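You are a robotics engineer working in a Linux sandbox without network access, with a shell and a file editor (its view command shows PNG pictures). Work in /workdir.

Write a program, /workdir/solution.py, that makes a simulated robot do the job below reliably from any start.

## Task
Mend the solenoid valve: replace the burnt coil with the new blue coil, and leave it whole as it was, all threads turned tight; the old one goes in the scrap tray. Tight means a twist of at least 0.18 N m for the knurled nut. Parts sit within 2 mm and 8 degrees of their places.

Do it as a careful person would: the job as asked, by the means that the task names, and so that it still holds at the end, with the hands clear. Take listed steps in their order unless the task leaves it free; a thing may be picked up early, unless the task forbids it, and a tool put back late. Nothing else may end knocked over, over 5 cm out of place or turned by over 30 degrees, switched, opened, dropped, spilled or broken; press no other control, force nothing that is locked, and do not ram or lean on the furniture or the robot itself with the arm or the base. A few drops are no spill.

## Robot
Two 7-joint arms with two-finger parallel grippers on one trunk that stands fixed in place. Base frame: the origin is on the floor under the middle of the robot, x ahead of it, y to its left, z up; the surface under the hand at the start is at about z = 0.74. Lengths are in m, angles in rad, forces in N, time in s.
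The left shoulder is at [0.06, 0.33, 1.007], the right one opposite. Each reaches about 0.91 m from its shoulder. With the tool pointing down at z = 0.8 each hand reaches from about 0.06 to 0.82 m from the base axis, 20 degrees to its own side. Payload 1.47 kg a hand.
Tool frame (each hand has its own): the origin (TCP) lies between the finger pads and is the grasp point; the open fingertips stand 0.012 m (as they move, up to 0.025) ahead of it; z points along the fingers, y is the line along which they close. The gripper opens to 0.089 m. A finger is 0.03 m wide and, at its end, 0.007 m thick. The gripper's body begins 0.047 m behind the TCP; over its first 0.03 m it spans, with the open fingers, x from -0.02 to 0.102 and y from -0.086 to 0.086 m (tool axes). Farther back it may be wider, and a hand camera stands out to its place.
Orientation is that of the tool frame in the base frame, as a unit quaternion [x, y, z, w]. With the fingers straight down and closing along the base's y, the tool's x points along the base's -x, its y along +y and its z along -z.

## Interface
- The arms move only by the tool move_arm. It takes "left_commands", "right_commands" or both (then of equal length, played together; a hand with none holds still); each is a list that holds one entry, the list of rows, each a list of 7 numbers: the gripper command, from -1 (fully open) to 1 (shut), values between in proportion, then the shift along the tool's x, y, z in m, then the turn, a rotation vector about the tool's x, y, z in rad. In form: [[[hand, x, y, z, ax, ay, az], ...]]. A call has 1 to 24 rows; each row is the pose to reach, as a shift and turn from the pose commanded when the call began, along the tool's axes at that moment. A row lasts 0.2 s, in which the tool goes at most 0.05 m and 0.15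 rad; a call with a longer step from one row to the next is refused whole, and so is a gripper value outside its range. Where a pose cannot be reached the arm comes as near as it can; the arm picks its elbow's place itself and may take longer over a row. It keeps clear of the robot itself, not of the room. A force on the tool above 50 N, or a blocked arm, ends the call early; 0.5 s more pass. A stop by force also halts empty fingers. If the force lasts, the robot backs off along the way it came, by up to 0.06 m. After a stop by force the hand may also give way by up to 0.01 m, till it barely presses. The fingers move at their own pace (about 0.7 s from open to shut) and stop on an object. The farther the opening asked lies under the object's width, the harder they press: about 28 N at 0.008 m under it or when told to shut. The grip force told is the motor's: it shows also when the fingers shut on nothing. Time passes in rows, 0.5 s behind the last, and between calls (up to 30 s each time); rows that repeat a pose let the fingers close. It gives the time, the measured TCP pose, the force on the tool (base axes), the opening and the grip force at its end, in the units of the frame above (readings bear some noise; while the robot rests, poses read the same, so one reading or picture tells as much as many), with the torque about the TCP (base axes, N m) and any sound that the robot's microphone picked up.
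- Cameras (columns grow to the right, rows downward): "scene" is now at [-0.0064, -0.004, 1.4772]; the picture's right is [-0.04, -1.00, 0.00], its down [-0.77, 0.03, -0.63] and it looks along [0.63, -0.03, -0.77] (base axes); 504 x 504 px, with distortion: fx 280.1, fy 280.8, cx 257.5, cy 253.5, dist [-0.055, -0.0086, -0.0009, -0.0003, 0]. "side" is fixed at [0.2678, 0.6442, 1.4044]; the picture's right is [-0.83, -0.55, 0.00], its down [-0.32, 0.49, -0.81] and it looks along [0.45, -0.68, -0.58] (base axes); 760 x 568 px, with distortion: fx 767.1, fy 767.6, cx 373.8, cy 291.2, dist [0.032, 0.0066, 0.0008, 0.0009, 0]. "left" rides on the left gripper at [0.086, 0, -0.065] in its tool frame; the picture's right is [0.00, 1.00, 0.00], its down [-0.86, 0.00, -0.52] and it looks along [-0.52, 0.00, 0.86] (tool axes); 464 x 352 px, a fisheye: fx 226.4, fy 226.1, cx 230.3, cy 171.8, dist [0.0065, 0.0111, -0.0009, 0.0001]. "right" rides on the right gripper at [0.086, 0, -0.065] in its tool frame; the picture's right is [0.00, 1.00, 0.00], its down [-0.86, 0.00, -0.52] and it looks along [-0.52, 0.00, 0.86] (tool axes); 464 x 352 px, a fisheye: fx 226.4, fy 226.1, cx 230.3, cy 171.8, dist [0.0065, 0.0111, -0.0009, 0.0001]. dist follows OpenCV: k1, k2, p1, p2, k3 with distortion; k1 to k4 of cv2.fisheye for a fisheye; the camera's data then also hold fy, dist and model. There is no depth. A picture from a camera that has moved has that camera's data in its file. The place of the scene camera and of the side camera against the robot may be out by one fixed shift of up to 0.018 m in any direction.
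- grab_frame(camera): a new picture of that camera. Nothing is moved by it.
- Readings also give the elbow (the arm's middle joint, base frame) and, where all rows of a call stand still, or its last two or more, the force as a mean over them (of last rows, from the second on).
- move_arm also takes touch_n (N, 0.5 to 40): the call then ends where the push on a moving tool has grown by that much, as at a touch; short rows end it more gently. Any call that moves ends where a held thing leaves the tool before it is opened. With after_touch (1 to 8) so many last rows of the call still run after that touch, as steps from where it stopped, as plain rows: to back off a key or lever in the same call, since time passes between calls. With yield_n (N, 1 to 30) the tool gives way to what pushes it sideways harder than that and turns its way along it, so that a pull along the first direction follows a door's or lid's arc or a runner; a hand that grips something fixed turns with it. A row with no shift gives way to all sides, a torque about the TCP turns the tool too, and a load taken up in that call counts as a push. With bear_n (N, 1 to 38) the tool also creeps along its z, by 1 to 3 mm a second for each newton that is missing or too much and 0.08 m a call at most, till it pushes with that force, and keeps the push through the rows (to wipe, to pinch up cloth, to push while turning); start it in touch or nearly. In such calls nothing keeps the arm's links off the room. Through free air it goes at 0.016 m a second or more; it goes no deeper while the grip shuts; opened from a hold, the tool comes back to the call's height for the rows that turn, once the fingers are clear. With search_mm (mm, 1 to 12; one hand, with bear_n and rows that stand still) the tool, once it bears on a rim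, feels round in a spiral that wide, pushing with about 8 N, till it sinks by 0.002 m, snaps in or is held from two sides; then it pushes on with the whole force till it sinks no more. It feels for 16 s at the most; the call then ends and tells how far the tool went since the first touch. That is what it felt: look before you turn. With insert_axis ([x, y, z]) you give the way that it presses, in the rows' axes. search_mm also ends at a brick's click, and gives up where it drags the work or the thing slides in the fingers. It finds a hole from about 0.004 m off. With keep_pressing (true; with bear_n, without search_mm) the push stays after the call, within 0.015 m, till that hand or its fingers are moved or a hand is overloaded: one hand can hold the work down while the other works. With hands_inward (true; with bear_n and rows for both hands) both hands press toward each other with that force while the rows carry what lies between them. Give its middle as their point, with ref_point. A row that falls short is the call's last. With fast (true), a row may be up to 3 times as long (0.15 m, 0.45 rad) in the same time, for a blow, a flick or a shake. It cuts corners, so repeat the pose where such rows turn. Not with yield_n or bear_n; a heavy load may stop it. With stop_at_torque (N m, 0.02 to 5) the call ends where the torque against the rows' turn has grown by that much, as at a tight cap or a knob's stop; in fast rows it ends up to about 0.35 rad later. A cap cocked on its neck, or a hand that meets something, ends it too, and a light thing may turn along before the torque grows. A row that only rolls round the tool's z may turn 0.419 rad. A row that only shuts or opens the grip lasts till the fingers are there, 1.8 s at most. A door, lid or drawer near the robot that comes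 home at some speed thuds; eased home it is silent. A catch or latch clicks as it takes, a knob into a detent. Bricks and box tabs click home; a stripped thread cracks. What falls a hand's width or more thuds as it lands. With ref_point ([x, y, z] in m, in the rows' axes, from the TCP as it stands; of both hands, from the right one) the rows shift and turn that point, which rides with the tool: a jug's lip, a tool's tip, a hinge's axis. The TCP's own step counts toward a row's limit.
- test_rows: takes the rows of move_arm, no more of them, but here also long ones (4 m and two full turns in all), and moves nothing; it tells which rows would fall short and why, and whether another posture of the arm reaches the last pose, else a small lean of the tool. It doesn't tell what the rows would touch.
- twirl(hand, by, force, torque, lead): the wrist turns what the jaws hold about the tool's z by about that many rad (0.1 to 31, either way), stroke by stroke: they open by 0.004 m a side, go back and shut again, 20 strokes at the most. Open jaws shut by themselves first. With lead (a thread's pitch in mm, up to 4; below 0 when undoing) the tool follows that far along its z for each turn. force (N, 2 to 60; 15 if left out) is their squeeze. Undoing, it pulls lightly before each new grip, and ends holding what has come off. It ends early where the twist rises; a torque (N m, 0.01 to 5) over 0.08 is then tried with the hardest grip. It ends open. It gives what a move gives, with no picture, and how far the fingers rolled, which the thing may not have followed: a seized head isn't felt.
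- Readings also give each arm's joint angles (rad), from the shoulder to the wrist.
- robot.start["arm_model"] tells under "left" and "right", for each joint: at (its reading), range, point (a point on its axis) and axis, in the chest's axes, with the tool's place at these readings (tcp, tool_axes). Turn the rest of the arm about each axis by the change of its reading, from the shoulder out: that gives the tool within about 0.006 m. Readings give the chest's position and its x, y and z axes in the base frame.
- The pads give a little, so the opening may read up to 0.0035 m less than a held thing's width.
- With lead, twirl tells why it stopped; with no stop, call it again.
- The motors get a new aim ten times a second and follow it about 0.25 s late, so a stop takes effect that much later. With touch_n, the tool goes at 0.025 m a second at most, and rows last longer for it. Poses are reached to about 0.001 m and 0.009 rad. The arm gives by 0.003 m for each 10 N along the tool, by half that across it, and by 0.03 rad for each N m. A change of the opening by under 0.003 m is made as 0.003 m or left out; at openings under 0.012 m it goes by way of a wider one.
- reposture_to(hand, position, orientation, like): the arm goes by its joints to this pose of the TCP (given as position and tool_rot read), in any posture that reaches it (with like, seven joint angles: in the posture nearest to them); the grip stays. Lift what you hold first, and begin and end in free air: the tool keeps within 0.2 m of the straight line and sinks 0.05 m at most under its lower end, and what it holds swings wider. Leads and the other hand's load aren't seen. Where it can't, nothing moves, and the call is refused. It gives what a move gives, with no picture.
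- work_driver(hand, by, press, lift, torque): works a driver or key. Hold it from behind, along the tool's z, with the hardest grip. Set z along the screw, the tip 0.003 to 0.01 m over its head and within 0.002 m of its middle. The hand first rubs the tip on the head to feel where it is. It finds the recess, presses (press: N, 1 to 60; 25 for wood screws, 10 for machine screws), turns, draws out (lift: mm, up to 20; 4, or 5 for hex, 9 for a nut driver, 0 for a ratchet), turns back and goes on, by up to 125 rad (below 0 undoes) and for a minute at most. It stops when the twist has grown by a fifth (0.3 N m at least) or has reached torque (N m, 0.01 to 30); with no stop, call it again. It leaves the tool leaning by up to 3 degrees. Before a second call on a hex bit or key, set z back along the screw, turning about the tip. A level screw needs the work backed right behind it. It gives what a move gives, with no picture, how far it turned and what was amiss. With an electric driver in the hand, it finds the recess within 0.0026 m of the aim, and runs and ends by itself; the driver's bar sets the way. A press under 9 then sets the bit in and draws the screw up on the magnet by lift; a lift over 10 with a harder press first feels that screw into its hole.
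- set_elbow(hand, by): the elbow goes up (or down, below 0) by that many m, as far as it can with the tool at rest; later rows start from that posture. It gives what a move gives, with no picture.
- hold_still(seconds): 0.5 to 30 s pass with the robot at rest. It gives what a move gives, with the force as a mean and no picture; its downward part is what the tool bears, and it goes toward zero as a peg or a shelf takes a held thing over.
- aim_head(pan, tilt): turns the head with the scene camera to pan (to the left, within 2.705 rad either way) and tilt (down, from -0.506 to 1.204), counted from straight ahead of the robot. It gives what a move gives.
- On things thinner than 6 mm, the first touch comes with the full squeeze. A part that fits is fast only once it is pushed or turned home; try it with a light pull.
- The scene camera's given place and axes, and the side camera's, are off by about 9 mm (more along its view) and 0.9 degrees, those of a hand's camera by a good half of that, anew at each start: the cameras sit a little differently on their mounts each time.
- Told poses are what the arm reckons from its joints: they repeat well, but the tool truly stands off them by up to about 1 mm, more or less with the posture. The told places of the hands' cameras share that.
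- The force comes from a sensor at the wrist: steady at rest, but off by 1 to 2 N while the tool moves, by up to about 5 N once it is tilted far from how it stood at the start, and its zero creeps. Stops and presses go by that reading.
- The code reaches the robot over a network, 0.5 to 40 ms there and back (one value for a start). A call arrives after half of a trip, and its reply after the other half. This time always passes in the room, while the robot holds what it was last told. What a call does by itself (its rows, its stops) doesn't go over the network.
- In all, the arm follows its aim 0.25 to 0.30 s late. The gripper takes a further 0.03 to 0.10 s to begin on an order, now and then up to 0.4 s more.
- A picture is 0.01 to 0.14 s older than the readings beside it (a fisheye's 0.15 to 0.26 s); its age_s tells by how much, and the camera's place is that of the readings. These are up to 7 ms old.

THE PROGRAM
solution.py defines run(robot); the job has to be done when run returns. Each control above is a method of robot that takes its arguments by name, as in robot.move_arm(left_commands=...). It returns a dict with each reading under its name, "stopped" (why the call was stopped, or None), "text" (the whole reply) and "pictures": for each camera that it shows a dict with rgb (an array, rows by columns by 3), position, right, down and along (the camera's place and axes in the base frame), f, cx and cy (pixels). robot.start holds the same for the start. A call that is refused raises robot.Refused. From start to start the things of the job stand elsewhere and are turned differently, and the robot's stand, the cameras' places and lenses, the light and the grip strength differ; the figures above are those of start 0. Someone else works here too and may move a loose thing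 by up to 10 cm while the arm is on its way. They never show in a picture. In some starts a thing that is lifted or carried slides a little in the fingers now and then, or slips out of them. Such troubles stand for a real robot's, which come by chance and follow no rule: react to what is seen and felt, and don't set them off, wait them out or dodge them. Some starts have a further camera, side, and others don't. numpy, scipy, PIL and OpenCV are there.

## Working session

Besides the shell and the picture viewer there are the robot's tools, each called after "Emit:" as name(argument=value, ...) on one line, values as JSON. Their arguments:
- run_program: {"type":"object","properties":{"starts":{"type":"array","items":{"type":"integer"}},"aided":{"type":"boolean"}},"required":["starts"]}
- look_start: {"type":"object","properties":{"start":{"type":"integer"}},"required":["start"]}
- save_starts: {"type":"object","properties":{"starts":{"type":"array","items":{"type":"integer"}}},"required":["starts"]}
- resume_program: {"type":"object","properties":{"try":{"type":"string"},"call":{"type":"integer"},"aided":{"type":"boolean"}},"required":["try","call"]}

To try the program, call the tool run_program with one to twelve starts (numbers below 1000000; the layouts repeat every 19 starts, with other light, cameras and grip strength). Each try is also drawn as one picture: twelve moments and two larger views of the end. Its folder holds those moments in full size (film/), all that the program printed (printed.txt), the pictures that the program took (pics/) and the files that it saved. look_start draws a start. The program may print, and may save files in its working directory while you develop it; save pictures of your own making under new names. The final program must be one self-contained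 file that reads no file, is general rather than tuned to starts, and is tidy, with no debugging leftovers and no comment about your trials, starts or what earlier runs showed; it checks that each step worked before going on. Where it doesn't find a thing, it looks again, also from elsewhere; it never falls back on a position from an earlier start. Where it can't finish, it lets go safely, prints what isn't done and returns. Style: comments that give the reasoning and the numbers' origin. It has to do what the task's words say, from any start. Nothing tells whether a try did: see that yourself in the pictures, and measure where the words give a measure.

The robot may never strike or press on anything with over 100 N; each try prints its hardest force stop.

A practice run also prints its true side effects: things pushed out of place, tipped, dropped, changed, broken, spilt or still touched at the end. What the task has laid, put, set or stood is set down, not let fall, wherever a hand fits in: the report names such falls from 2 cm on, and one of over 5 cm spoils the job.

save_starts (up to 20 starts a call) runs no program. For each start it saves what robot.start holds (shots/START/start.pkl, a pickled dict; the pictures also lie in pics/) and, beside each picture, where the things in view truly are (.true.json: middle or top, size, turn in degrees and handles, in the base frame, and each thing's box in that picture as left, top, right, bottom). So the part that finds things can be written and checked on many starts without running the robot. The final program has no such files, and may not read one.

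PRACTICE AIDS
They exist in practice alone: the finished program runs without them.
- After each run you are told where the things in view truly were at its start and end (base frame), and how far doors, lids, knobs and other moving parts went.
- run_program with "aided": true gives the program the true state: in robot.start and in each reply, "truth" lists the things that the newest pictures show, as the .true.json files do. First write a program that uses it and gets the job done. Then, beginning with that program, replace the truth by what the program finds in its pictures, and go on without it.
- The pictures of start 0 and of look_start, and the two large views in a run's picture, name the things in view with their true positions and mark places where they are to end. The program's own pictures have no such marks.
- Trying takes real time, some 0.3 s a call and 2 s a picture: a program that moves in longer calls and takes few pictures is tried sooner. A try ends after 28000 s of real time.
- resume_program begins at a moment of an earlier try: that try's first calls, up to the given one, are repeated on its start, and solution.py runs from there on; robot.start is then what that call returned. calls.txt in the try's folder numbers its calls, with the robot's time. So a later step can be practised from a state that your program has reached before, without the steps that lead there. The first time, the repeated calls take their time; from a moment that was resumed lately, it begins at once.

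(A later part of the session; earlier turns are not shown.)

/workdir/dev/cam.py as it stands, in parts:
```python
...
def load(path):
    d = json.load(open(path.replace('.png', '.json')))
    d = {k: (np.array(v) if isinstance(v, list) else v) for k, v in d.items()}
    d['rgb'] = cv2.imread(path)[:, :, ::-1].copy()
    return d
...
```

Emit:
run_program(starts=[7,8,9,10,11,12,13,14,15,16,17,18], aided=true)

```text
start 7: the program ran to its end; ended at 76 s after 51 calls; force stops 0; side effects: none; picture: runs/017_start7/film.png
truly, at the start (base frame, m): grey coil middle [0.57, 0.201, 0.801], turned -90.0 degrees; blue coil middle [0.492, 0.072, 0.761], turned 110.0 degrees; clamp bridge middle [0.577, 0.165, 0.838], turned -90.0 degrees; knurled nut middle [0.577, 0.201, 0.84], turned -90.0 degrees; knurled nut middle [0.577, 0.129, 0.84], turned -90.0 degrees; burnt coil middle [0.57, 0.129, 0.801], turned -90.0 degrees; scrap tray inside top [0.527, -0.166, 0.744], turned -86.0 degrees; scrap tray middle [0.527, -0.166, 0.755], turned -86.0 degrees
truly, at the end (base frame, m): grey coil middle [0.57, 0.201, 0.801], turned -90.0 degrees; blue coil middle [0.492, 0.072, 0.761], turned 110.0 degrees; clamp bridge middle [0.577, 0.165, 0.838], turned -90.0 degrees; knurled nut middle [0.577, 0.201, 0.84], turned -90.0 degrees; knurled nut middle [0.577, 0.129, 0.84], turned -90.0 degrees; burnt coil middle [0.57, 0.129, 0.801], turned -90.0 degrees; scrap tray inside top [0.527, -0.166, 0.744], turned -86.0 degrees; ribbed parts board middle [0.577, 0.395, 0.75], turned -90.0 degrees; scrap tray middle [0.527, -0.166, 0.755], turned -86.0 degrees; valve leaflet middle [0.791, 0.276, 0.873], turned -90.0 degrees
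scrap tray left [-3.3 -0.2  0.1] yaw 68 d 0.621 [ 0.826  0.836 -0.009  1.009  0.002  1.297 -1.136] None
cal right [-3.   1.3  0.7] yaw 364 d 0.635 [ 0.649  0.955  0.271  0.833 -0.225  1.377 -2.365] None
cal right [-3.2  1.2  0.9] yaw 289 d 0.635 [ 0.73   0.941  0.084  0.84  -0.066  1.365 -1.112] None
cal right [-3.1  1.1  1.2] yaw 204 d 0.635 [ 0.838  0.84  -0.155  0.833  0.119  1.478  0.3  ] None

start 8: the program ran to its end; ended at 71 s after 48 calls; force stops 0; side effects: none; picture: runs/017_start8/film.png
truly, at the start (base frame, m): grey coil middle [0.62, 0.101, 0.801], turned -90.0 degrees; blue coil middle [0.47, -0.091, 0.761], turned -86.0 degrees; clamp bridge middle [0.627, 0.065, 0.838], turned -90.0 degrees; knurled nut middle [0.627, 0.101, 0.84], turned -90.0 degrees; knurled nut middle [0.627, 0.029, 0.84], turned -90.0 degrees; burnt coil middle [0.62, 0.029, 0.801], turned -90.0 degrees; scrap tray inside top [0.638, -0.23, 0.744], turned -67.0 degrees; scrap tray middle [0.638, -0.23, 0.755], turned -67.0 degrees
truly, at the end (base frame, m): grey coil middle [0.62, 0.101, 0.801], turned -90.0 degrees; blue coil middle [0.47, -0.091, 0.761], turned -86.0 degrees; clamp bridge middle [0.627, 0.065, 0.838], turned -90.0 degrees; knurled nut middle [0.627, 0.101, 0.84], turned -90.0 degrees; knurled nut middle [0.627, 0.029, 0.84], turned -90.0 degrees; burnt coil middle [0.62, 0.029, 0.801], turned -90.0 degrees; scrap tray inside top [0.638, -0.23, 0.744], turned -67.0 degrees; ribbed parts board middle [0.627, 0.295, 0.75], turned -90.0 degrees; scrap tray middle [0.638, -0.23, 0.755], turned -67.0 degrees

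start 9: the program ran to its end; ended at 36 s after 24 calls; force stops 0; side effects: none; picture: runs/017_start9/film.png
truly, at the start (base frame, m): grey coil middle [0.62, 0.201, 0.801], turned -90.0 degrees; blue coil middle [0.504, 0.099, 0.761], turned -88.0 degrees; clamp bridge middle [0.627, 0.165, 0.838], turned -90.0 degrees; knurled nut middle [0.627, 0.201, 0.84], turned -90.0 degrees; knurled nut middle [0.627, 0.129, 0.84], turned -90.0 degrees; burnt coil middle [0.62, 0.129, 0.801], turned -90.0 degrees; scrap tray inside top [0.627, -0.179, 0.744], turned -83.0 degrees; scrap tray middle [0.627, -0.179, 0.755], turned -83.0 degrees; ribbed parts board middle [0.627, 0.395, 0.75], turned -90.0 degrees
truly, at the end (base frame, m): grey coil middle [0.62, 0.201, 0.801], turned -90.0 degrees; blue coil middle [0.504, 0.099, 0.761], turned -88.0 degrees; clamp bridge middle [0.627, 0.165, 0.838], turned -90.0 degrees; knurled nut middle [0.627, 0.201, 0.84], turned -90.0 degrees; knurled nut middle [0.627, 0.129, 0.84], turned -90.0 degrees; burnt coil middle [0.62, 0.129, 0.801], turned -90.0 degrees; scrap tray inside top [0.627, -0.179, 0.744], turned -83.0 degrees; ribbed parts board middle [0.627, 0.395, 0.75], turned -90.0 degrees; scrap tray middle [0.627, -0.179, 0.755], turned -83.0 degrees

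start 10: the program ran to its end; ended at 71 s after 51 calls; force stops 0; side effects: none; picture: runs/017_start10/film.png
truly, at the start (base frame, m): grey coil middle [0.57, 0.151, 0.801], turned -90.0 degrees; blue coil middle [0.643, 0.084, 0.761], turned -20.0 degrees; clamp bridge middle [0.577, 0.115, 0.838], turned -90.0 degrees; knurled nut middle [0.577, 0.151, 0.84], turned -90.0 degrees; knurled nut middle [0.577, 0.079, 0.84], turned -90.0 degrees; burnt coil middle [0.57, 0.079, 0.801], turned -90.0 degrees; scrap tray inside top [0.606, -0.18, 0.744], turned 144.0 degrees; scrap tray middle [0.606, -0.18, 0.755], turned 144.0 degrees
truly, at the end (base frame, m): grey coil middle [0.57, 0.151, 0.801], turned -90.0 degrees; blue coil middle [0.643, 0.084, 0.761], turned -20.0 degrees; clamp bridge middle [0.577, 0.115, 0.838], turned -90.0 degrees; knurled nut middle [0.577, 0.151, 0.84], turned -90.0 degrees; knurled nut middle [0.577, 0.079, 0.84], turned -90.0 degrees; burnt coil middle [0.57, 0.079, 0.801], turned -90.0 degrees; scrap tray inside top [0.606, -0.18, 0.744], turned 144.0 degrees; ribbed parts board middle [0.577, 0.345, 0.75], turned -90.0 degrees; scrap tray middle [0.606, -0.18, 0.755], turned 144.0 degrees
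scrap tray left [-0.9 -1.2  3.1] yaw 72 d 0.635 [ 0.724  0.942  0.066  0.815 -0.052  1.382 -1.119] None

start 11: the program ran to its end; ended at 39 s after 27 calls; force stops 0; side effects: none; picture: runs/017_start11/film.png
truly, at the start (base frame, m): grey coil middle [0.67, 0.151, 0.801], turned -90.0 degrees; blue coil middle [0.523, 0.003, 0.761], turned 133.0 degrees; clamp bridge middle [0.677, 0.115, 0.838], turned -90.0 degrees; knurled nut middle [0.677, 0.151, 0.84], turned -90.0 degrees; knurled nut middle [0.677, 0.079, 0.84], turned -90.0 degrees; burnt coil middle [0.67, 0.079, 0.801], turned -90.0 degrees; scrap tray inside top [0.572, -0.163, 0.744], turned -55.0 degrees; scrap tray middle [0.572, -0.163, 0.755], turned -55.0 degrees
truly, at the end (base frame, m): grey coil middle [0.67, 0.151, 0.801], turned -90.0 degrees; blue coil middle [0.523, 0.003, 0.761], turned 133.0 degrees; clamp bridge middle [0.677, 0.115, 0.838], turned -90.0 degrees; knurled nut middle [0.677, 0.151, 0.84], turned -90.0 degrees; knurled nut middle [0.677, 0.079, 0.84], turned -90.0 degrees; burnt coil middle [0.67, 0.079, 0.801], turned -90.0 degrees; scrap tray inside top [0.572, -0.163, 0.744], turned -55.0 degrees; scrap tray middle [0.572, -0.163, 0.755], turned -55.0 degrees; ribbed parts board middle [0.677, 0.345, 0.75], turned -90.0 degrees
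scrap tray left [-3.2 -0.5 -0.6] yaw 71 d 0.635 [ 0.791  0.935 -0.042  0.836  0.031  1.374 -1.148] None

start 12: the program ran to its end; ended at 66 s after 46 calls; force stops 0; side effects: none; picture: runs/017_start12/film.png
truly, at the start (base frame, m): grey coil middle [0.57, 0.201, 0.801], turned -90.0 degrees; blue coil middle [0.668, 0.145, 0.761], turned -76.0 degrees; clamp bridge middle [0.577, 0.165, 0.838], turned -90.0 degrees; knurled nut middle [0.577, 0.201, 0.84], turned -90.0 degrees; knurled nut middle [0.577, 0.129, 0.84], turned -90.0 degrees; burnt coil middle [0.57, 0.129, 0.801], turned -90.0 degrees; scrap tray inside top [0.46, -0.022, 0.744], turned -56.0 degrees; scrap tray middle [0.46, -0.022, 0.755], turned -56.0 degrees; ribbed parts board middle [0.577, 0.395, 0.75], turned -90.0 degrees
truly, at the end (base frame, m): grey coil middle [0.57, 0.201, 0.801], turned -90.0 degrees; blue coil middle [0.668, 0.145, 0.761], turned -76.0 degrees; clamp bridge middle [0.577, 0.165, 0.838], turned -90.0 degrees; knurled nut middle [0.577, 0.201, 0.84], turned -90.0 degrees; knurled nut middle [0.577, 0.129, 0.84], turned -90.0 degrees; burnt coil middle [0.57, 0.129, 0.801], turned -90.0 degrees; scrap tray inside top [0.46, -0.022, 0.744], turned -56.0 degrees; ribbed parts board middle [0.577, 0.395, 0.75], turned -90.0 degrees

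start 13: the program ran to its end; ended at 40 s after 27 calls; force stops 0; side effects: none; picture: runs/017_start13/film.png
truly, at the start (base frame, m): grey coil middle [0.62, 0.251, 0.801], turned -90.0 degrees; blue coil middle [0.689, 0.129, 0.761], turned 160.0 degrees; clamp bridge middle [0.627, 0.215, 0.838], turned -90.0 degrees; knurled nut middle [0.627, 0.251, 0.84], turned -90.0 degrees; knurled nut middle [0.627, 0.179, 0.84], turned -90.0 degrees; burnt coil middle [0.62, 0.179, 0.801], turned -90.0 degrees; scrap tray inside top [0.584, -0.07, 0.744], turned -52.0 degrees; scrap tray middle [0.584, -0.07, 0.755], turned -52.0 degrees
truly, at the end (base frame, m): grey coil middle [0.62, 0.251, 0.801], turned -90.0 degrees; blue coil middle [0.689, 0.129, 0.761], turned 160.0 degrees; clamp bridge middle [0.627, 0.215, 0.838], turned -90.0 degrees; knurled nut middle [0.627, 0.251, 0.84], turned -90.0 degrees; knurled nut middle [0.627, 0.179, 0.84], turned -90.0 degrees; burnt coil middle [0.62, 0.179, 0.801], turned -90.0 degrees; scrap tray inside top [0.584, -0.07, 0.744], turned -52.0 degrees; ribbed parts board middle [0.627, 0.445, 0.75], turned -90.0 degrees; scrap tray middle [0.584, -0.07, 0.755], turned -52.0 degrees

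start 14: the program ran to its end; ended at 72 s after 51 calls; force stops 0; side effects: none; picture: runs/017_start14/film.png
truly, at the start (base frame, m): grey coil middle [0.57, 0.151, 0.801], turned -90.0 degrees; blue coil middle [0.698, -0.036, 0.761], turned 155.0 degrees; clamp bridge middle [0.577, 0.115, 0.838], turned -90.0 degrees; knurled nut middle [0.577, 0.151, 0.84], turned -90.0 degrees; knurled nut middle [0.577, 0.079, 0.84], turned -90.0 degrees; burnt coil middle [0.57, 0.079, 0.801], turned -90.0 degrees; scrap tray inside top [0.618, -0.178, 0.744], turned -88.0 degrees; scrap tray middle [0.618, -0.178, 0.755], turned -88.0 degrees; ribbed parts board middle [0.577, 0.345, 0.75], turned -90.0 degrees
truly, at the end (base frame, m): grey coil middle [0.57, 0.151, 0.801], turned -90.0 degrees; blue coil middle [0.698, -0.036, 0.761], turned 155.0 degrees; clamp bridge middle [0.577, 0.115, 0.838], turned -90.0 degrees; knurled nut middle [0.577, 0.151, 0.84], turned -90.0 degrees; knurled nut middle [0.577, 0.079, 0.84], turned -90.0 degrees; burnt coil middle [0.57, 0.079, 0.801], turned -90.0 degrees; scrap tray inside top [0.618, -0.178, 0.744], turned -88.0 degrees; ribbed parts board middle [0.577, 0.345, 0.75], turned -90.0 degrees; scrap tray middle [0.618, -0.178, 0.755], turned -88.0 degrees
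blue coil left [-3.  -1.6  0.3] yaw 85 d 0.634 [ 0.513  0.923  0.024  0.857 -0.021  1.363 -1.129] None
blue coil left [-3.1 -1.5 -0.7] yaw 15 d 0.634 [ 0.421  0.934  0.229  0.855 -0.188  1.37  -2.288] None
scrap tray left [-3.7 -0.9 -0.1] yaw 73 d 0.635 [ 0.696  0.932  0.103  0.845 -0.082  1.37  -1.107] None

start 15: the program ran to its end; ended at 72 s after 51 calls; force stops 0; side effects: none; picture: runs/017_start15/film.png
truly, at the start (base frame, m): grey coil middle [0.57, 0.201, 0.801], turned -90.0 degrees; blue coil middle [0.614, 0.002, 0.761], turned -108.0 degrees; clamp bridge middle [0.577, 0.165, 0.838], turned -90.0 degrees; knurled nut middle [0.577, 0.201, 0.84], turned -90.0 degrees; knurled nut middle [0.577, 0.129, 0.84], turned -90.0 degrees; burnt coil middle [0.57, 0.129, 0.801], turned -90.0 degrees; scrap tray inside top [0.433, 0.013, 0.744], turned 71.0 degrees; ribbed parts board middle [0.577, 0.395, 0.75], turned -90.0 degrees; scrap tray middle [0.433, 0.013, 0.755], turned 71.0 degrees
truly, at the end (base frame, m): grey coil middle [0.57, 0.201, 0.801], turned -90.0 degrees; blue coil middle [0.614, 0.002, 0.761], turned -108.0 degrees; clamp bridge middle [0.577, 0.165, 0.838], turned -90.0 degrees; knurled nut middle [0.577, 0.201, 0.84], turned -90.0 degrees; knurled nut middle [0.577, 0.129, 0.84], turned -90.0 degrees; burnt coil middle [0.57, 0.129, 0.801], turned -90.0 degrees; scrap tray inside top [0.433, 0.013, 0.744], turned 71.0 degrees; ribbed parts board middle [0.577, 0.395, 0.75], turned -90.0 degrees

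start 16: the program ran to its end; ended at 40 s after 27 calls; force stops 0; side effects: none; picture: runs/017_start16/film.png
truly, at the start (base frame, m): grey coil middle [0.67, 0.251, 0.801], turned -90.0 degrees; blue coil middle [0.665, 0.058, 0.761], turned 102.0 degrees; clamp bridge middle [0.677, 0.215, 0.838], turned -90.0 degrees; knurled nut middle [0.677, 0.251, 0.84], turned -90.0 degrees; knurled nut middle [0.677, 0.179, 0.84], turned -90.0 degrees; burnt coil middle [0.67, 0.179, 0.801], turned -90.0 degrees; scrap tray inside top [0.617, -0.091, 0.744], turned -101.0 degrees; scrap tray middle [0.617, -0.091, 0.755], turned -101.0 degrees; ribbed parts board middle [0.677, 0.445, 0.75], turned -90.0 degrees
truly, at the end (base frame, m): grey coil middle [0.67, 0.251, 0.801], turned -90.0 degrees; blue coil middle [0.665, 0.058, 0.761], turned 102.0 degrees; clamp bridge middle [0.677, 0.215, 0.838], turned -90.0 degrees; knurled nut middle [0.677, 0.251, 0.84], turned -90.0 degrees; knurled nut middle [0.677, 0.179, 0.84], turned -90.0 degrees; burnt coil middle [0.67, 0.179, 0.801], turned -90.0 degrees; scrap tray inside top [0.617, -0.091, 0.744], turned -101.0 degrees; ribbed parts board middle [0.677, 0.445, 0.75], turned -90.0 degrees; scrap tray middle [0.617, -0.091, 0.755], turned -101.0 degrees

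start 17: the program ran to its end; ended at 71 s after 51 calls; force stops 0; side effects: none; picture: runs/017_start17/film.png
truly, at the start (base frame, m): grey coil middle [0.57, 0.151, 0.801], turned -90.0 degrees; blue coil middle [0.639, 0.017, 0.761], turned -108.0 degrees; clamp bridge middle [0.577, 0.115, 0.838], turned -90.0 degrees; knurled nut middle [0.577, 0.151, 0.84], turned -90.0 degrees; knurled nut middle [0.577, 0.079, 0.84], turned -90.0 degrees; burnt coil middle [0.57, 0.079, 0.801], turned -90.0 degrees; scrap tray inside top [0.468, -0.074, 0.744], turned -119.0 degrees; scrap tray middle [0.468, -0.074, 0.755], turned -119.0 degrees
truly, at the end (base frame, m): grey coil middle [0.57, 0.151, 0.801], turned -90.0 degrees; blue coil middle [0.639, 0.017, 0.761], turned -108.0 degrees; clamp bridge middle [0.577, 0.115, 0.838], turned -90.0 degrees; knurled nut middle [0.577, 0.151, 0.84], turned -90.0 degrees; knurled nut middle [0.577, 0.079, 0.84], turned -90.0 degrees; burnt coil middle [0.57, 0.079, 0.801], turned -90.0 degrees; scrap tray inside top [0.468, -0.074, 0.744], turned -119.0 degrees; ribbed parts board middle [0.577, 0.345, 0.75], turned -90.0 degrees; scrap tray middle [0.468, -0.074, 0.755], turned -119.0 degrees

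start 18: the program ran to its end; ended at 73 s after 51 calls; force stops 0; side effects: none; picture: runs/017_start18/film.png
truly, at the start (base frame, m): grey coil middle [0.62, 0.101, 0.801], turned -90.0 degrees; blue coil middle [0.713, 0.046, 0.761], turned -30.0 degrees; clamp bridge middle [0.627, 0.065, 0.838], turned -90.0 degrees; knurled nut middle [0.627, 0.101, 0.84], turned -90.0 degrees; knurled nut middle [0.627, 0.029, 0.84], turned -90.0 degrees; burnt coil middle [0.62, 0.029, 0.801], turned -90.0 degrees; scrap tray inside top [0.475, -0.105, 0.744], turned -57.0 degrees; scrap tray middle [0.475, -0.105, 0.755], turned -57.0 degrees
truly, at the end (base frame, m): grey coil middle [0.62, 0.101, 0.801], turned -90.0 degrees; blue coil middle [0.713, 0.046, 0.761], turned -30.0 degrees; clamp bridge middle [0.627, 0.065, 0.838], turned -90.0 degrees; knurled nut middle [0.627, 0.101, 0.84], turned -90.0 degrees; knurled nut middle [0.627, 0.029, 0.84], turned -90.0 degrees; burnt coil middle [0.62, 0.029, 0.801], turned -90.0 degrees; scrap tray inside top [0.475, -0.105, 0.744], turned -57.0 degrees; ribbed parts board middle [0.627, 0.295, 0.75], turned -90.0 degrees; scrap tray middle [0.475, -0.105, 0.755], turned -57.0 degrees
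```

```bash
cd /workdir; cat > dev/data.py <<'EOF'
import pickle, glob, numpy as np
def survey():
    out = {}
    for f in glob.glob('/workdir/runs/01[67]_start*/log.pkl'):
        out[int(f.split('start')[1].split('/')[0])] = pickle.load(open(f, 'rb'))
    return dict(sorted(out.items()))
def things(log):
    T = {}
    for e in log:
        for t in e['truth']: T[t['name']] = t
    return T
EOF
python3 -c "
import sys; sys.path.insert(0,'dev')
from data import *
from scipy.spatial.transform import Rotation as Rot
np.set_printoptions(precision=2,suppress=True,linewidth=200)
S=survey()
for s,log in S.items():
    T=things(log); v=np.array(T['clamp bridge']['centre'])
    l=T.get('valve leaflet')
    offs=[]
    for e in log:
        if e['side']=='left':
            R=Rot.from_quat(e['reading']['left_tool_rot']).as_matrix()
            offs.append(np.r_[R.T@(e['pic']['position']-e['reading']['left_position']), R.T@e['pic']['along']]*1000)
    print(s,l and (np.array(l['centre'])-v)[:2]*1000,l and l['yaw'],l and l['size'],np.mean(offs,0)[:3],np.std(offs,0))
"
```

```text
0 [237.  76.] -90.0 [0.42, 0.193, 0.265] [ 85.97  -0.07 -64.21] [0.6  0.44 0.18 0.47 1.13 0.28]
1 [270.  20.] -82.0 [0.42, 0.193, 0.265] [ 86.26  -0.28 -64.18] [0.58 0.64 0.17 0.59 0.91 0.37]
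2 [229. -58.] -88.0 [0.42, 0.193, 0.265] [ 86.25   0.01 -63.93] [0.84 0.86 0.19 0.74 1.09 0.48]
3 [228. -84.] -102.0 [0.42, 0.193, 0.265] [ 86.47   0.29 -64.32] [0.54 0.52 0.16 0.6  0.54 0.36]
4 [267. -81.] -93.0 [0.42, 0.193, 0.265] [ 86.74  -0.06 -64.07] [0.59 0.74 0.14 1.21 1.45 0.76]
5 [283. -16.] -97.0 [0.42, 0.193, 0.265] [ 86.2   -0.44 -64.06] [0.83 0.73 0.15 0.82 0.62 0.47]
6 [274.  86.] -85.0 [0.42, 0.193, 0.265] [ 86.57  -0.24 -63.96] [0.59 0.84 0.22 0.77 1.33 0.47]
7 [214. 111.] -90.0 [0.42, 0.193, 0.265] [ 86.09   0.37 -64.13] [0.67 0.8  0.2  0.3  0.99 0.2 ]
8 [239. -38.] -99.0 [0.42, 0.193, 0.265] [ 86.05   0.11 -64.15] [0.62 0.75 0.22 1.16 0.83 0.72]
9 [ 260. -110.] -77.0 [0.42, 0.193, 0.265] [ 86.25  -0.4  -64.08] [0.85 0.81 0.17 1.01 1.07 0.63]
10 [301.  37.] -86.0 [0.42, 0.193, 0.265] [ 86.41  -0.36 -64.04] [0.72 0.92 0.19 0.62 0.58 0.37]
11 [254.  63.] -106.0 [0.42, 0.193, 0.265] [ 85.97  -0.04 -64.09] [0.72 0.62 0.15 1.4  1.69 0.84]
12 [258.   4.] -83.0 [0.42, 0.193, 0.265] [ 86.25   0.36 -64.17] [0.76 0.79 0.18 0.68 0.72 0.4 ]
13 [245. 102.] -79.0 [0.42, 0.193, 0.265] [ 86.02  -0.16 -64.17] [0.77 0.62 0.14 0.51 0.74 0.32]
14 [272. 134.] -90.0 [0.42, 0.193, 0.265] [ 86.57   0.39 -64.  ] [0.69 0.53 0.1  0.89 1.67 0.54]
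15 [258.  38.] -97.0 [0.42, 0.193, 0.265] [ 86.08  -0.47 -64.01] [0.84 0.77 0.13 0.61 1.11 0.39]
16 [ 181. -102.] -87.0 [0.42, 0.193, 0.265] [ 86.36   0.27 -64.07] [0.75 0.66 0.14 1.06 1.19 0.64]
17 [295.  30.] -96.0 [0.42, 0.193, 0.265] [ 86.35  -0.41 -64.12] [0.73 0.79 0.18 0.62 0.66 0.38]
18 [274.   3.] -86.0 [0.42, 0.193, 0.265] [ 86.67  -0.02 -63.91] [0.8  0.87 0.16 1.02 0.88 0.62]
```

```bash
cd /workdir; ls; ls dev; cat dev/s_motion.py; cat dev/data.py; cat dev/cam.py
```

```text
dev
pics
runs
shots
solution.py
start0
base.py
cam.py
data.py
kin.py
mont.py
s_motion.py
import numpy as np, cv2, pickle
from scipy.spatial.transform import Rotation
PI = np.pi
def wrap(a): return (a + PI) % (2 * PI) - PI
def hand_axes(yaw, tilt=0.0):
    return Rotation.from_euler('ZY', [yaw, PI + tilt]).as_matrix()

class Arm:
    def __init__(self, robot, side):
        self.robot, self.side, self.reading = robot, side, robot.start
        self.inward = -1 if side == 'left' else 1
        chest = np.array(robot.start['chest position'])
        self.shoulder = chest + np.array(robot.start['arm_model'][side]['point'][0])
        self.opening = 0.089
        self.rebase()
    def read(self, name): return np.array(self.reading[f'{self.side}_{name}'])
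    def bearing(self, p): return np.arctan2(p[1] - self.shoulder[1], p[0] - self.shoulder[0])
    def rebase(self):
        self.p = self.read('position')
        R = self.R = Rotation.from_quat(self.read('tool_rot')).as_matrix()
        near = self.bearing(self.p) + PI - self.inward * self.read('joint angles')[6]
        self.yaw = near + wrap(np.arctan2(-R[0, 1], R[1, 1]) - near)
        self.tilt = np.arctan2(R[2, 0], -R[2, 2])
    def stretch(self, p, yaw=0.0, tilt=0.0):
        z = hand_axes(yaw, tilt)[:, 2]
        v = np.array(p) - 0.247 * z - self.shoulder
        return np.hypot(v @ z, np.linalg.norm(v - (v @ z) * z) - 0.076)
    def unwind(self, p, yaw):
        b = self.bearing(p)
        return b + (yaw - b) % (2 * PI)
    def play(self, poses, **options):
        rows = []
        for opening, p, yaw, tilt in poses:
            turn = Rotation.from_matrix(self.R.T @ hand_axes(yaw, tilt)).as_rotvec()
            rows.append([float(v) for v in (np.clip(1 - 2 * opening / 0.089, -1, 1), *(self.R.T @ (p - self.p)), *turn)])
        self.reading = self.robot.move_arm(**{self.side + '_commands': [rows]}, **options)
        self.opening, self.p, self.yaw, self.tilt = poses[-1]
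        self.R = hand_axes(self.yaw, self.tilt)
        if self.reading['stopped']: self.rebase()
        return self.reading['stopped']
    def move(self, p, yaw=None, tilt=None, rest=0, step=0.04, **options):
        a = np.r_[self.p, self.yaw, self.tilt]
        b = np.r_[p, self.yaw if yaw is None else yaw, self.tilt if tilt is None else tilt]
        n = max(1, int(np.ceil(max(np.linalg.norm(b[:3] - a[:3]) / step, np.linalg.norm(b[3:] - a[3:]) / 0.135))))
        qs = [a + (b - a) * min(k, n) / n for k in range(1, n + rest + 1)]
        poses = [(self.opening, q[:3], q[3], q[4]) for q in qs]
        for k in range(0, len(poses), 22):
            stop = self.play(poses[k:k + 22], **options)
            if stop: return stop
    def grip(self, w):
        return self.play([(w, self.p, self.yaw, self.tilt)])
    def park(self):
        p = self.shoulder * [1, 1, 0] + [0.39, -self.inward * 0.02, 1.06]
        yaw = self.bearing(p) + PI + self.inward * PI / 2
        q = Rotation.from_matrix(hand_axes(yaw)).as_quat()
        self.reading = self.robot.reposture_to(hand=self.side, position=[float(v) for v in p], orientation=[float(v) for v in q], like=[-0.051, -0.301, 0, 2.082, 0, 1.361, -1.571])
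        self.rebase()
import pickle, glob, numpy as np
def survey():
    out = {}
    for f in glob.glob('/workdir/runs/01[67]_start*/log.pkl'):
        out[int(f.split('start')[1].split('/')[0])] = pickle.load(open(f, 'rb'))
    return dict(sorted(out.items()))
def things(log):
    T = {}
    for e in log:
        for t in e['truth']: T[t['name']] = t
    return T
import numpy as np, cv2, json
def load(path):
    d = json.load(open(path.replace('.png', '.json')))
    d = {k: (np.array(v) if isinstance(v, list) else v) for k, v in d.items()}
    d['rgb'] = cv2.imread(path)[:, :, ::-1].copy()
    return d
def proj(d, P):
    P = np.asarray(P, float) - d['position']
    x, y, z = P @ d['right'], P @ d['down'], P @ d['along']
    k = d['dist']
    if d['model'] == 'fisheye':
        r = np.hypot(x, y) + 1e-12; t = np.arctan2(r, z); t2 = t * t
        s = t * (1 + t2 * (k[0] + t2 * (k[1] + t2 * (k[2] + t2 * k[3])))) / r
        u, v = x * s, y * s
    else:
        x, y = x / z, y / z; r2 = x * x + y * y
        s = 1 + r2 * (k[0] + r2 * (k[1] + r2 * k[4]))
        u = x * s + 2 * k[2] * x * y + k[3] * (r2 + 2 * x * x); v = y * s + k[2] * (r2 + 2 * y * y) + 2 * k[3] * x * y
    return np.stack([d['f'] * u + d['cx'], d['fy'] * v + d['cy']], -1)
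def ortho(d, c, z, half=(0.06, 0.06), res=0.00025):
    """top view: up = +x, left = +y"""
    xs = c[0] + half[0] - np.arange(int(2 * half[0] / res) + 1) * res
    ys = c[1] + half[1] - np.arange(int(2 * half[1] / res) + 1) * res
    X, Y = np.meshgrid(xs, ys, indexing='ij')
    uv = proj(d, np.stack([X, Y, np.full_like(X, z)], -1)).astype(np.float32)
    return cv2.remap(d['rgb'], uv[..., 0], uv[..., 1], cv2.INTER_CUBIC)
def grid(im, half, res, step=0.01):
    im = im.copy()
    for i in range(-40, 41):
        r = int(round((half[0] - i * step) / res)); c = int(round((half[1] - i * step) / res))
        col = (0, 255, 255) if i == 0 else (255, 255, 255)
        if 0 <= r < im.shape[0]: im[r, ::3] = col
        if 0 <= c < im.shape[1]: im[::3, c] = col
    return im
```

```bash
cd /workdir; cat solution.py | sed -n '/^def run/,$p'; cat dev/base.py; cat dev/mont.py; nproc; free -g
```

```text
def run(robot):
    L, R = Arm(robot, 'left'), Arm(robot, 'right')
    T = {t['name']: t for t in robot.start['truth']}
    v = np.array(T['clamp bridge']['centre'])
    log = []
    def snap(arm, tag):
        r = robot.grab_frame(camera=arm.side if arm else 'scene')
        pic = r['pictures'][arm.side if arm else 'scene']
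        log.append(dict(tag=tag, pic=pic, truth=r['truth'], side=arm and arm.side, reading={k: x for k, x in arm.reading.items() if k not in ('truth', 'pictures')} if arm else None))
        if arm and (np.abs(arm.read('position') - arm.p).max() > 0.003 or arm.reading['stopped']): print(tag, arm.side, np.round((arm.read('position') - arm.p) * 1000, 1), 'yaw', round(np.degrees(arm.yaw)), 'd', round(arm.stretch(arm.p, arm.yaw, arm.tilt), 3), arm.read('joint angles'), arm.reading['stopped'])
    for a in (L, R):
        a.park()
    snap(None, 'scene')
    arms = [L] + ([R] if R.stretch(v + [0, -0.036, 0.06]) < 0.66 else [])
    for a in arms:
        p = np.array([0.46, v[1] - 0.06 + (0 if a is L else -0.1), 1.04])
        a.move(p, a.bearing(p) + (np.radians(28) if a is L else np.radians(332)), 0, rest=2); snap(a, 'over')
        def near(p):
            p = np.array(p)
            while a.stretch(p) > 0.635: p[:2] += 0.002 * (a.shoulder - p)[:2]
            return p
        p = near([v[0], v[1], 0.96])
        m = lambda d: np.radians(d if a is L else 360 - d)
        a.move(p, a.bearing(p) + m(40), rest=2); snap(a, 'cal')
        p = near([v[0], v[1], 0.895])
        for d in (40, 115, 200, 295):
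            a.move(p, a.bearing(p) + m(d), rest=2); snap(a, 'cal')
        p = near([v[0], v[1], 0.96])
        a.move(p, a.bearing(p) + m(200), rest=2); snap(a, 'cal')
        for name in ('blue coil', 'scrap tray'):
            c = T[name]['centre']
            if a.stretch([c[0], c[1], 0.90]) < 0.70:
                p = near([c[0], c[1], 0.90])
                a.move(np.r_[p[:2], 0.93], a.bearing(p) + m(115)); a.move(p, rest=2); snap(a, name)
                if name == 'blue coil':
                    a.move(p, a.bearing(p) + m(45), rest=2); snap(a, name)
        a.move(a.p + [-0.1, 0, 0.05]); a.park()
    pickle.dump(log, open('log.pkl', 'wb'))
import numpy as np, cv2, pickle, os
from scipy.spatial.transform import Rotation as Rot

def down(yaw):
    return Rot.from_euler('z', yaw).as_matrix() @ np.diag([-1., 1., -1.])

class Arm:
    def __init__(s, robot, side, st, g=-1.0):
        s.robot, s.side, s.st = robot, side, st
        s.g = g
        s.sync()
    def sync(s):
        s.cp, s.cR = s.p, s.R
    def upd(s, r):
        s.st.update({k: v for k, v in r.items()})
        return r
    @property
    def p(s): return np.array(s.st[s.side + '_position'])
    @property
    def f(s): return np.array(s.st[s.side + '_ft_force'])
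    @property
    def R(s): return Rot.from_quat(s.st[s.side + '_tool_rot']).as_matrix()
    def rows(s, p, R, step=0.045, rstep=0.14, hold=0):
        d = s.cR.T @ (np.array(p) - s.cp)
        w = Rot.from_matrix(s.cR.T @ R).as_rotvec()
        n = max(1, int(np.ceil(max(np.linalg.norm(d) / step, np.linalg.norm(w) / rstep))))
        return [[s.g, *(d * k / n), *(w * k / n)] for k in list(range(1, n + 1)) + [n] * hold]
    def call(s, rows, **kw):
        r = s.upd(s.robot.move_arm(**{s.side + '_commands': [[[float(x) for x in r] for r in rows]]}, **kw))
        if r['stopped'] or 'bear_n' in kw or 'yield_n' in kw: s.sync()
        else:
            s.cp = s.cp + s.cR @ np.array(rows[-1][1:4]); s.cR = s.cR @ Rot.from_rotvec(rows[-1][4:]).as_matrix()
        return r
    def go(s, p, R=None, step=0.045, hold=0, rstep=0.14, **kw):
        R = s.cR if R is None else R
        while True:
            rows = s.rows(p, R, step, rstep, hold=hold)
            r = s.call(rows[:24], **kw)
            if len(rows) <= 24 or r['stopped']: return r
    def grip(s, w):
        s.g = float(np.clip(1 - 2 * w / 0.089, -1, 1))
        return s.call([[s.g, 0, 0, 0, 0, 0, 0]])
    def still(s, n=3, **kw):
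        return s.call([[s.g, 0, 0, 0, 0, 0, 0]] * n, **kw)

def tip(w):
    return 0.012 - 0.042039 + np.sqrt(0.055**2 - (w / 2 - 0.009)**2)

def show(r, side='left', tag=''):
    keep = [l for l in r['text'].split('\n') if not l.startswith(('right' if side == 'left' else 'left', 'chest', 'head', side + '_elbow', side + '_joint', side + ' joints', side + '_tool_rot'))]
    R = Rot.from_quat(r[side + '_tool_rot']).as_matrix()
    print(tag, ' | '.join(keep).replace(side + '_', '').replace('position', 'p').replace('ft_', '').replace('clock', 't').replace('grip_width', 'w').replace('finger_force', 'gf'), '| yaw %.1f' % np.degrees(np.arctan2(-R[0, 1], R[1, 1])))

def truth(r, *names):
    print('    T', '; '.join(f"{t['name']} {t.get('centre')} {t['yaw']} {t.get('tilt')}" for t in r['truth'] if any(n in t['name'] for n in names)))

def look(L, *names):
    L.still(2)
    r = L.robot.grab_frame(camera=L.side)
    if names: truth(r, *names)
    return r


def exact(L, p, R=None, **kw):
    R = L.cR if R is None else R
    L.go(p, R, hold=2, **kw)
    for k in range(2):
        L.sync()
        if np.linalg.norm(L.p - p) < 0.0003: break
        L.go(p, R, hold=2)

HALF = np.radians(40)
def unscrew(L, xy):
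    h = np.pi / 2
    L.go([*xy, 0.92], down(h)); L.grip(0.036)
    exact(L, np.array([*xy, 0.877]), down(h))
    z = 0.835 + tip(0.028)
    L.go([*xy, z], touch_n=6); exact(L, np.array([*xy, z]))
    go, gs = 1 - 2 * 0.034 / 0.089, 1 - 2 * 0.02 / 0.089
    L.g = go
    L.go([*xy, z], down(h - HALF), rstep=0.4)
    lead = 0.00125 * 2 * HALF / (2 * np.pi)
    for k in range(40):
        L.g = gs
        f0 = L.f
        rows = [[gs, 0, 0, 0, 0, 0, 0]] + [[gs, 0, 0, -lead * i / 4, 0, 0, -2 * HALF * i / 4] for i in range(1, 5)]
        rows += [[gs, 0, 0, -lead - 0.003, 0, 0, -2 * HALF]] * 3
        r = L.call(rows)
        z += lead
        print(k, round(L.p[2] - z, 4), np.round(L.f - f0, 1), r['left_grip_width'], r['stopped'] or '', end=' ; ')
        if np.linalg.norm(L.f - f0) < 2.5: break
        L.g = go
        rows = [[gs, 0, 0, 0.003, 0, 0, 0]] * 2 + [[go, 0, 0, 0.003, 0, 0, 0]] + [[go, 0, 0, 0.003, 0, 0, 2 * HALF * i / 4] for i in range(1, 5)]
        L.call(rows)
    r = L.go(L.cp + [0, 0, 0.02], touch_n=8); show(r, tag='\n')
import sys
from PIL import Image
# usage: mont.py out cols scale [crop l,t,r,b] files...
out, cols, sc = sys.argv[1], int(sys.argv[2]), float(sys.argv[3])
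fs = sys.argv[4:]
crop = None
if ',' in fs[0]:
    crop = tuple(int(x) for x in fs[0].split(',')); fs = fs[1:]
ims = [Image.open(f).convert('RGB') for f in fs]
if crop: ims = [i.crop(crop) for i in ims]
ims = [i.resize((int(i.width*sc), int(i.height*sc)), Image.BICUBIC) for i in ims]
w = max(i.width for i in ims); h = max(i.height for i in ims)
W = Image.new('RGB', (w*cols, h*((len(ims)+cols-1)//cols)))
for k, i in enumerate(ims): W.paste(i, (w*(k % cols), h*(k//cols)))
W.save(out)
2
               total        used        free      shared  buff/cache   available
Mem:               3           0           3           0           0           3
Swap:              0           0           0
```

```bash
cd /workdir; cat > dev/sheet.py <<'E'
import numpy as np, cv2
def sheet(ims, cols, path, scale=1.0, labels=None):
    ims = [cv2.resize(i if i.ndim == 3 else np.dstack([i]*3), None, fx=scale, fy=scale, interpolation=cv2.INTER_AREA if scale < 1 else cv2.INTER_CUBIC) for i in ims]
    h = max(i.shape[0] for i in ims); w = max(i.shape[1] for i in ims)
    W = np.zeros((h * ((len(ims) + cols - 1) // cols), w * cols, 3), np.uint8)
    for k, i in enumerate(ims):
        i = np.ascontiguousarray(i)
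        if labels is not None: cv2.putText(i, str(labels[k]), (3, 14), 0, 0.5, (255, 255, 0), 1)
        W[h * (k // cols):h * (k // cols) + i.shape[0], w * (k % cols):w * (k % cols) + i.shape[1]] = i
    cv2.imwrite(path, W[:, :, ::-1])
E
cat > /tmp/a.py <<'E'
import sys; sys.path.insert(0,'/workdir/dev')
from data import *; from sheet import *
S=survey()
print([ (e['tag'],e['side']) for e in S[0]])
print({k:(v if k!='rgb' else v.shape) for k,v in S[0][1]['pic'].items()})
print(S[0][1]['reading'].keys())
sheet([S[s][0]['pic']['rgb'][60:400,40:460] for s in S],5,'/tmp/s1.png',0.9,list(S))
sheet([S[s][1]['pic']['rgb'] for s in S],5,'/tmp/s2.png',0.8,list(S))
E
python3 /tmp/a.py
```

```text
[('scene', None), ('over', 'left'), ('cal', 'left'), ('cal', 'left'), ('cal', 'left'), ('cal', 'left'), ('cal', 'left'), ('cal', 'left'), ('blue coil', 'left'), ('blue coil', 'left'), ('scrap tray', 'left'), ('over', 'right'), ('cal', 'right'), ('cal', 'right'), ('cal', 'right'), ('cal', 'right'), ('cal', 'right'), ('cal', 'right'), ('scrap tray', 'right')]
{'position': array([0.3747, 0.0647, 1.1043]), 'right': array([0.1138, 0.9935, 0.0021]), 'down': array([ 0.8482, -0.0983,  0.5204]), 'along': array([ 0.5172, -0.0574, -0.8539]), 'f': 226.4, 'cx': 230.3, 'cy': 171.8, 'fy': 226.1, 'dist': array([ 0.0065,  0.0111, -0.0009,  0.0001]), 'model': 'fisheye', 'age_s': 0.237, 'rgb': (352, 464, 3)}
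dict_keys(['stopped', 'text', 'clock', 'left_position', 'left_tool_rot', 'left_ft_force', 'left_mean force', 'left_ft_torque', 'left_grip_width', 'left_finger_force', 'left_joint angles', 'left_elbow', 'right_position', 'right_tool_rot', 'right_ft_force', 'right_mean force', 'right_ft_torque', 'right_grip_width', 'right_finger_force', 'right_joint angles', 'right_elbow', "left joints allow a turn about the tool's z of", 'chest position', 'chest axes', 'head pan, tilt'])
```

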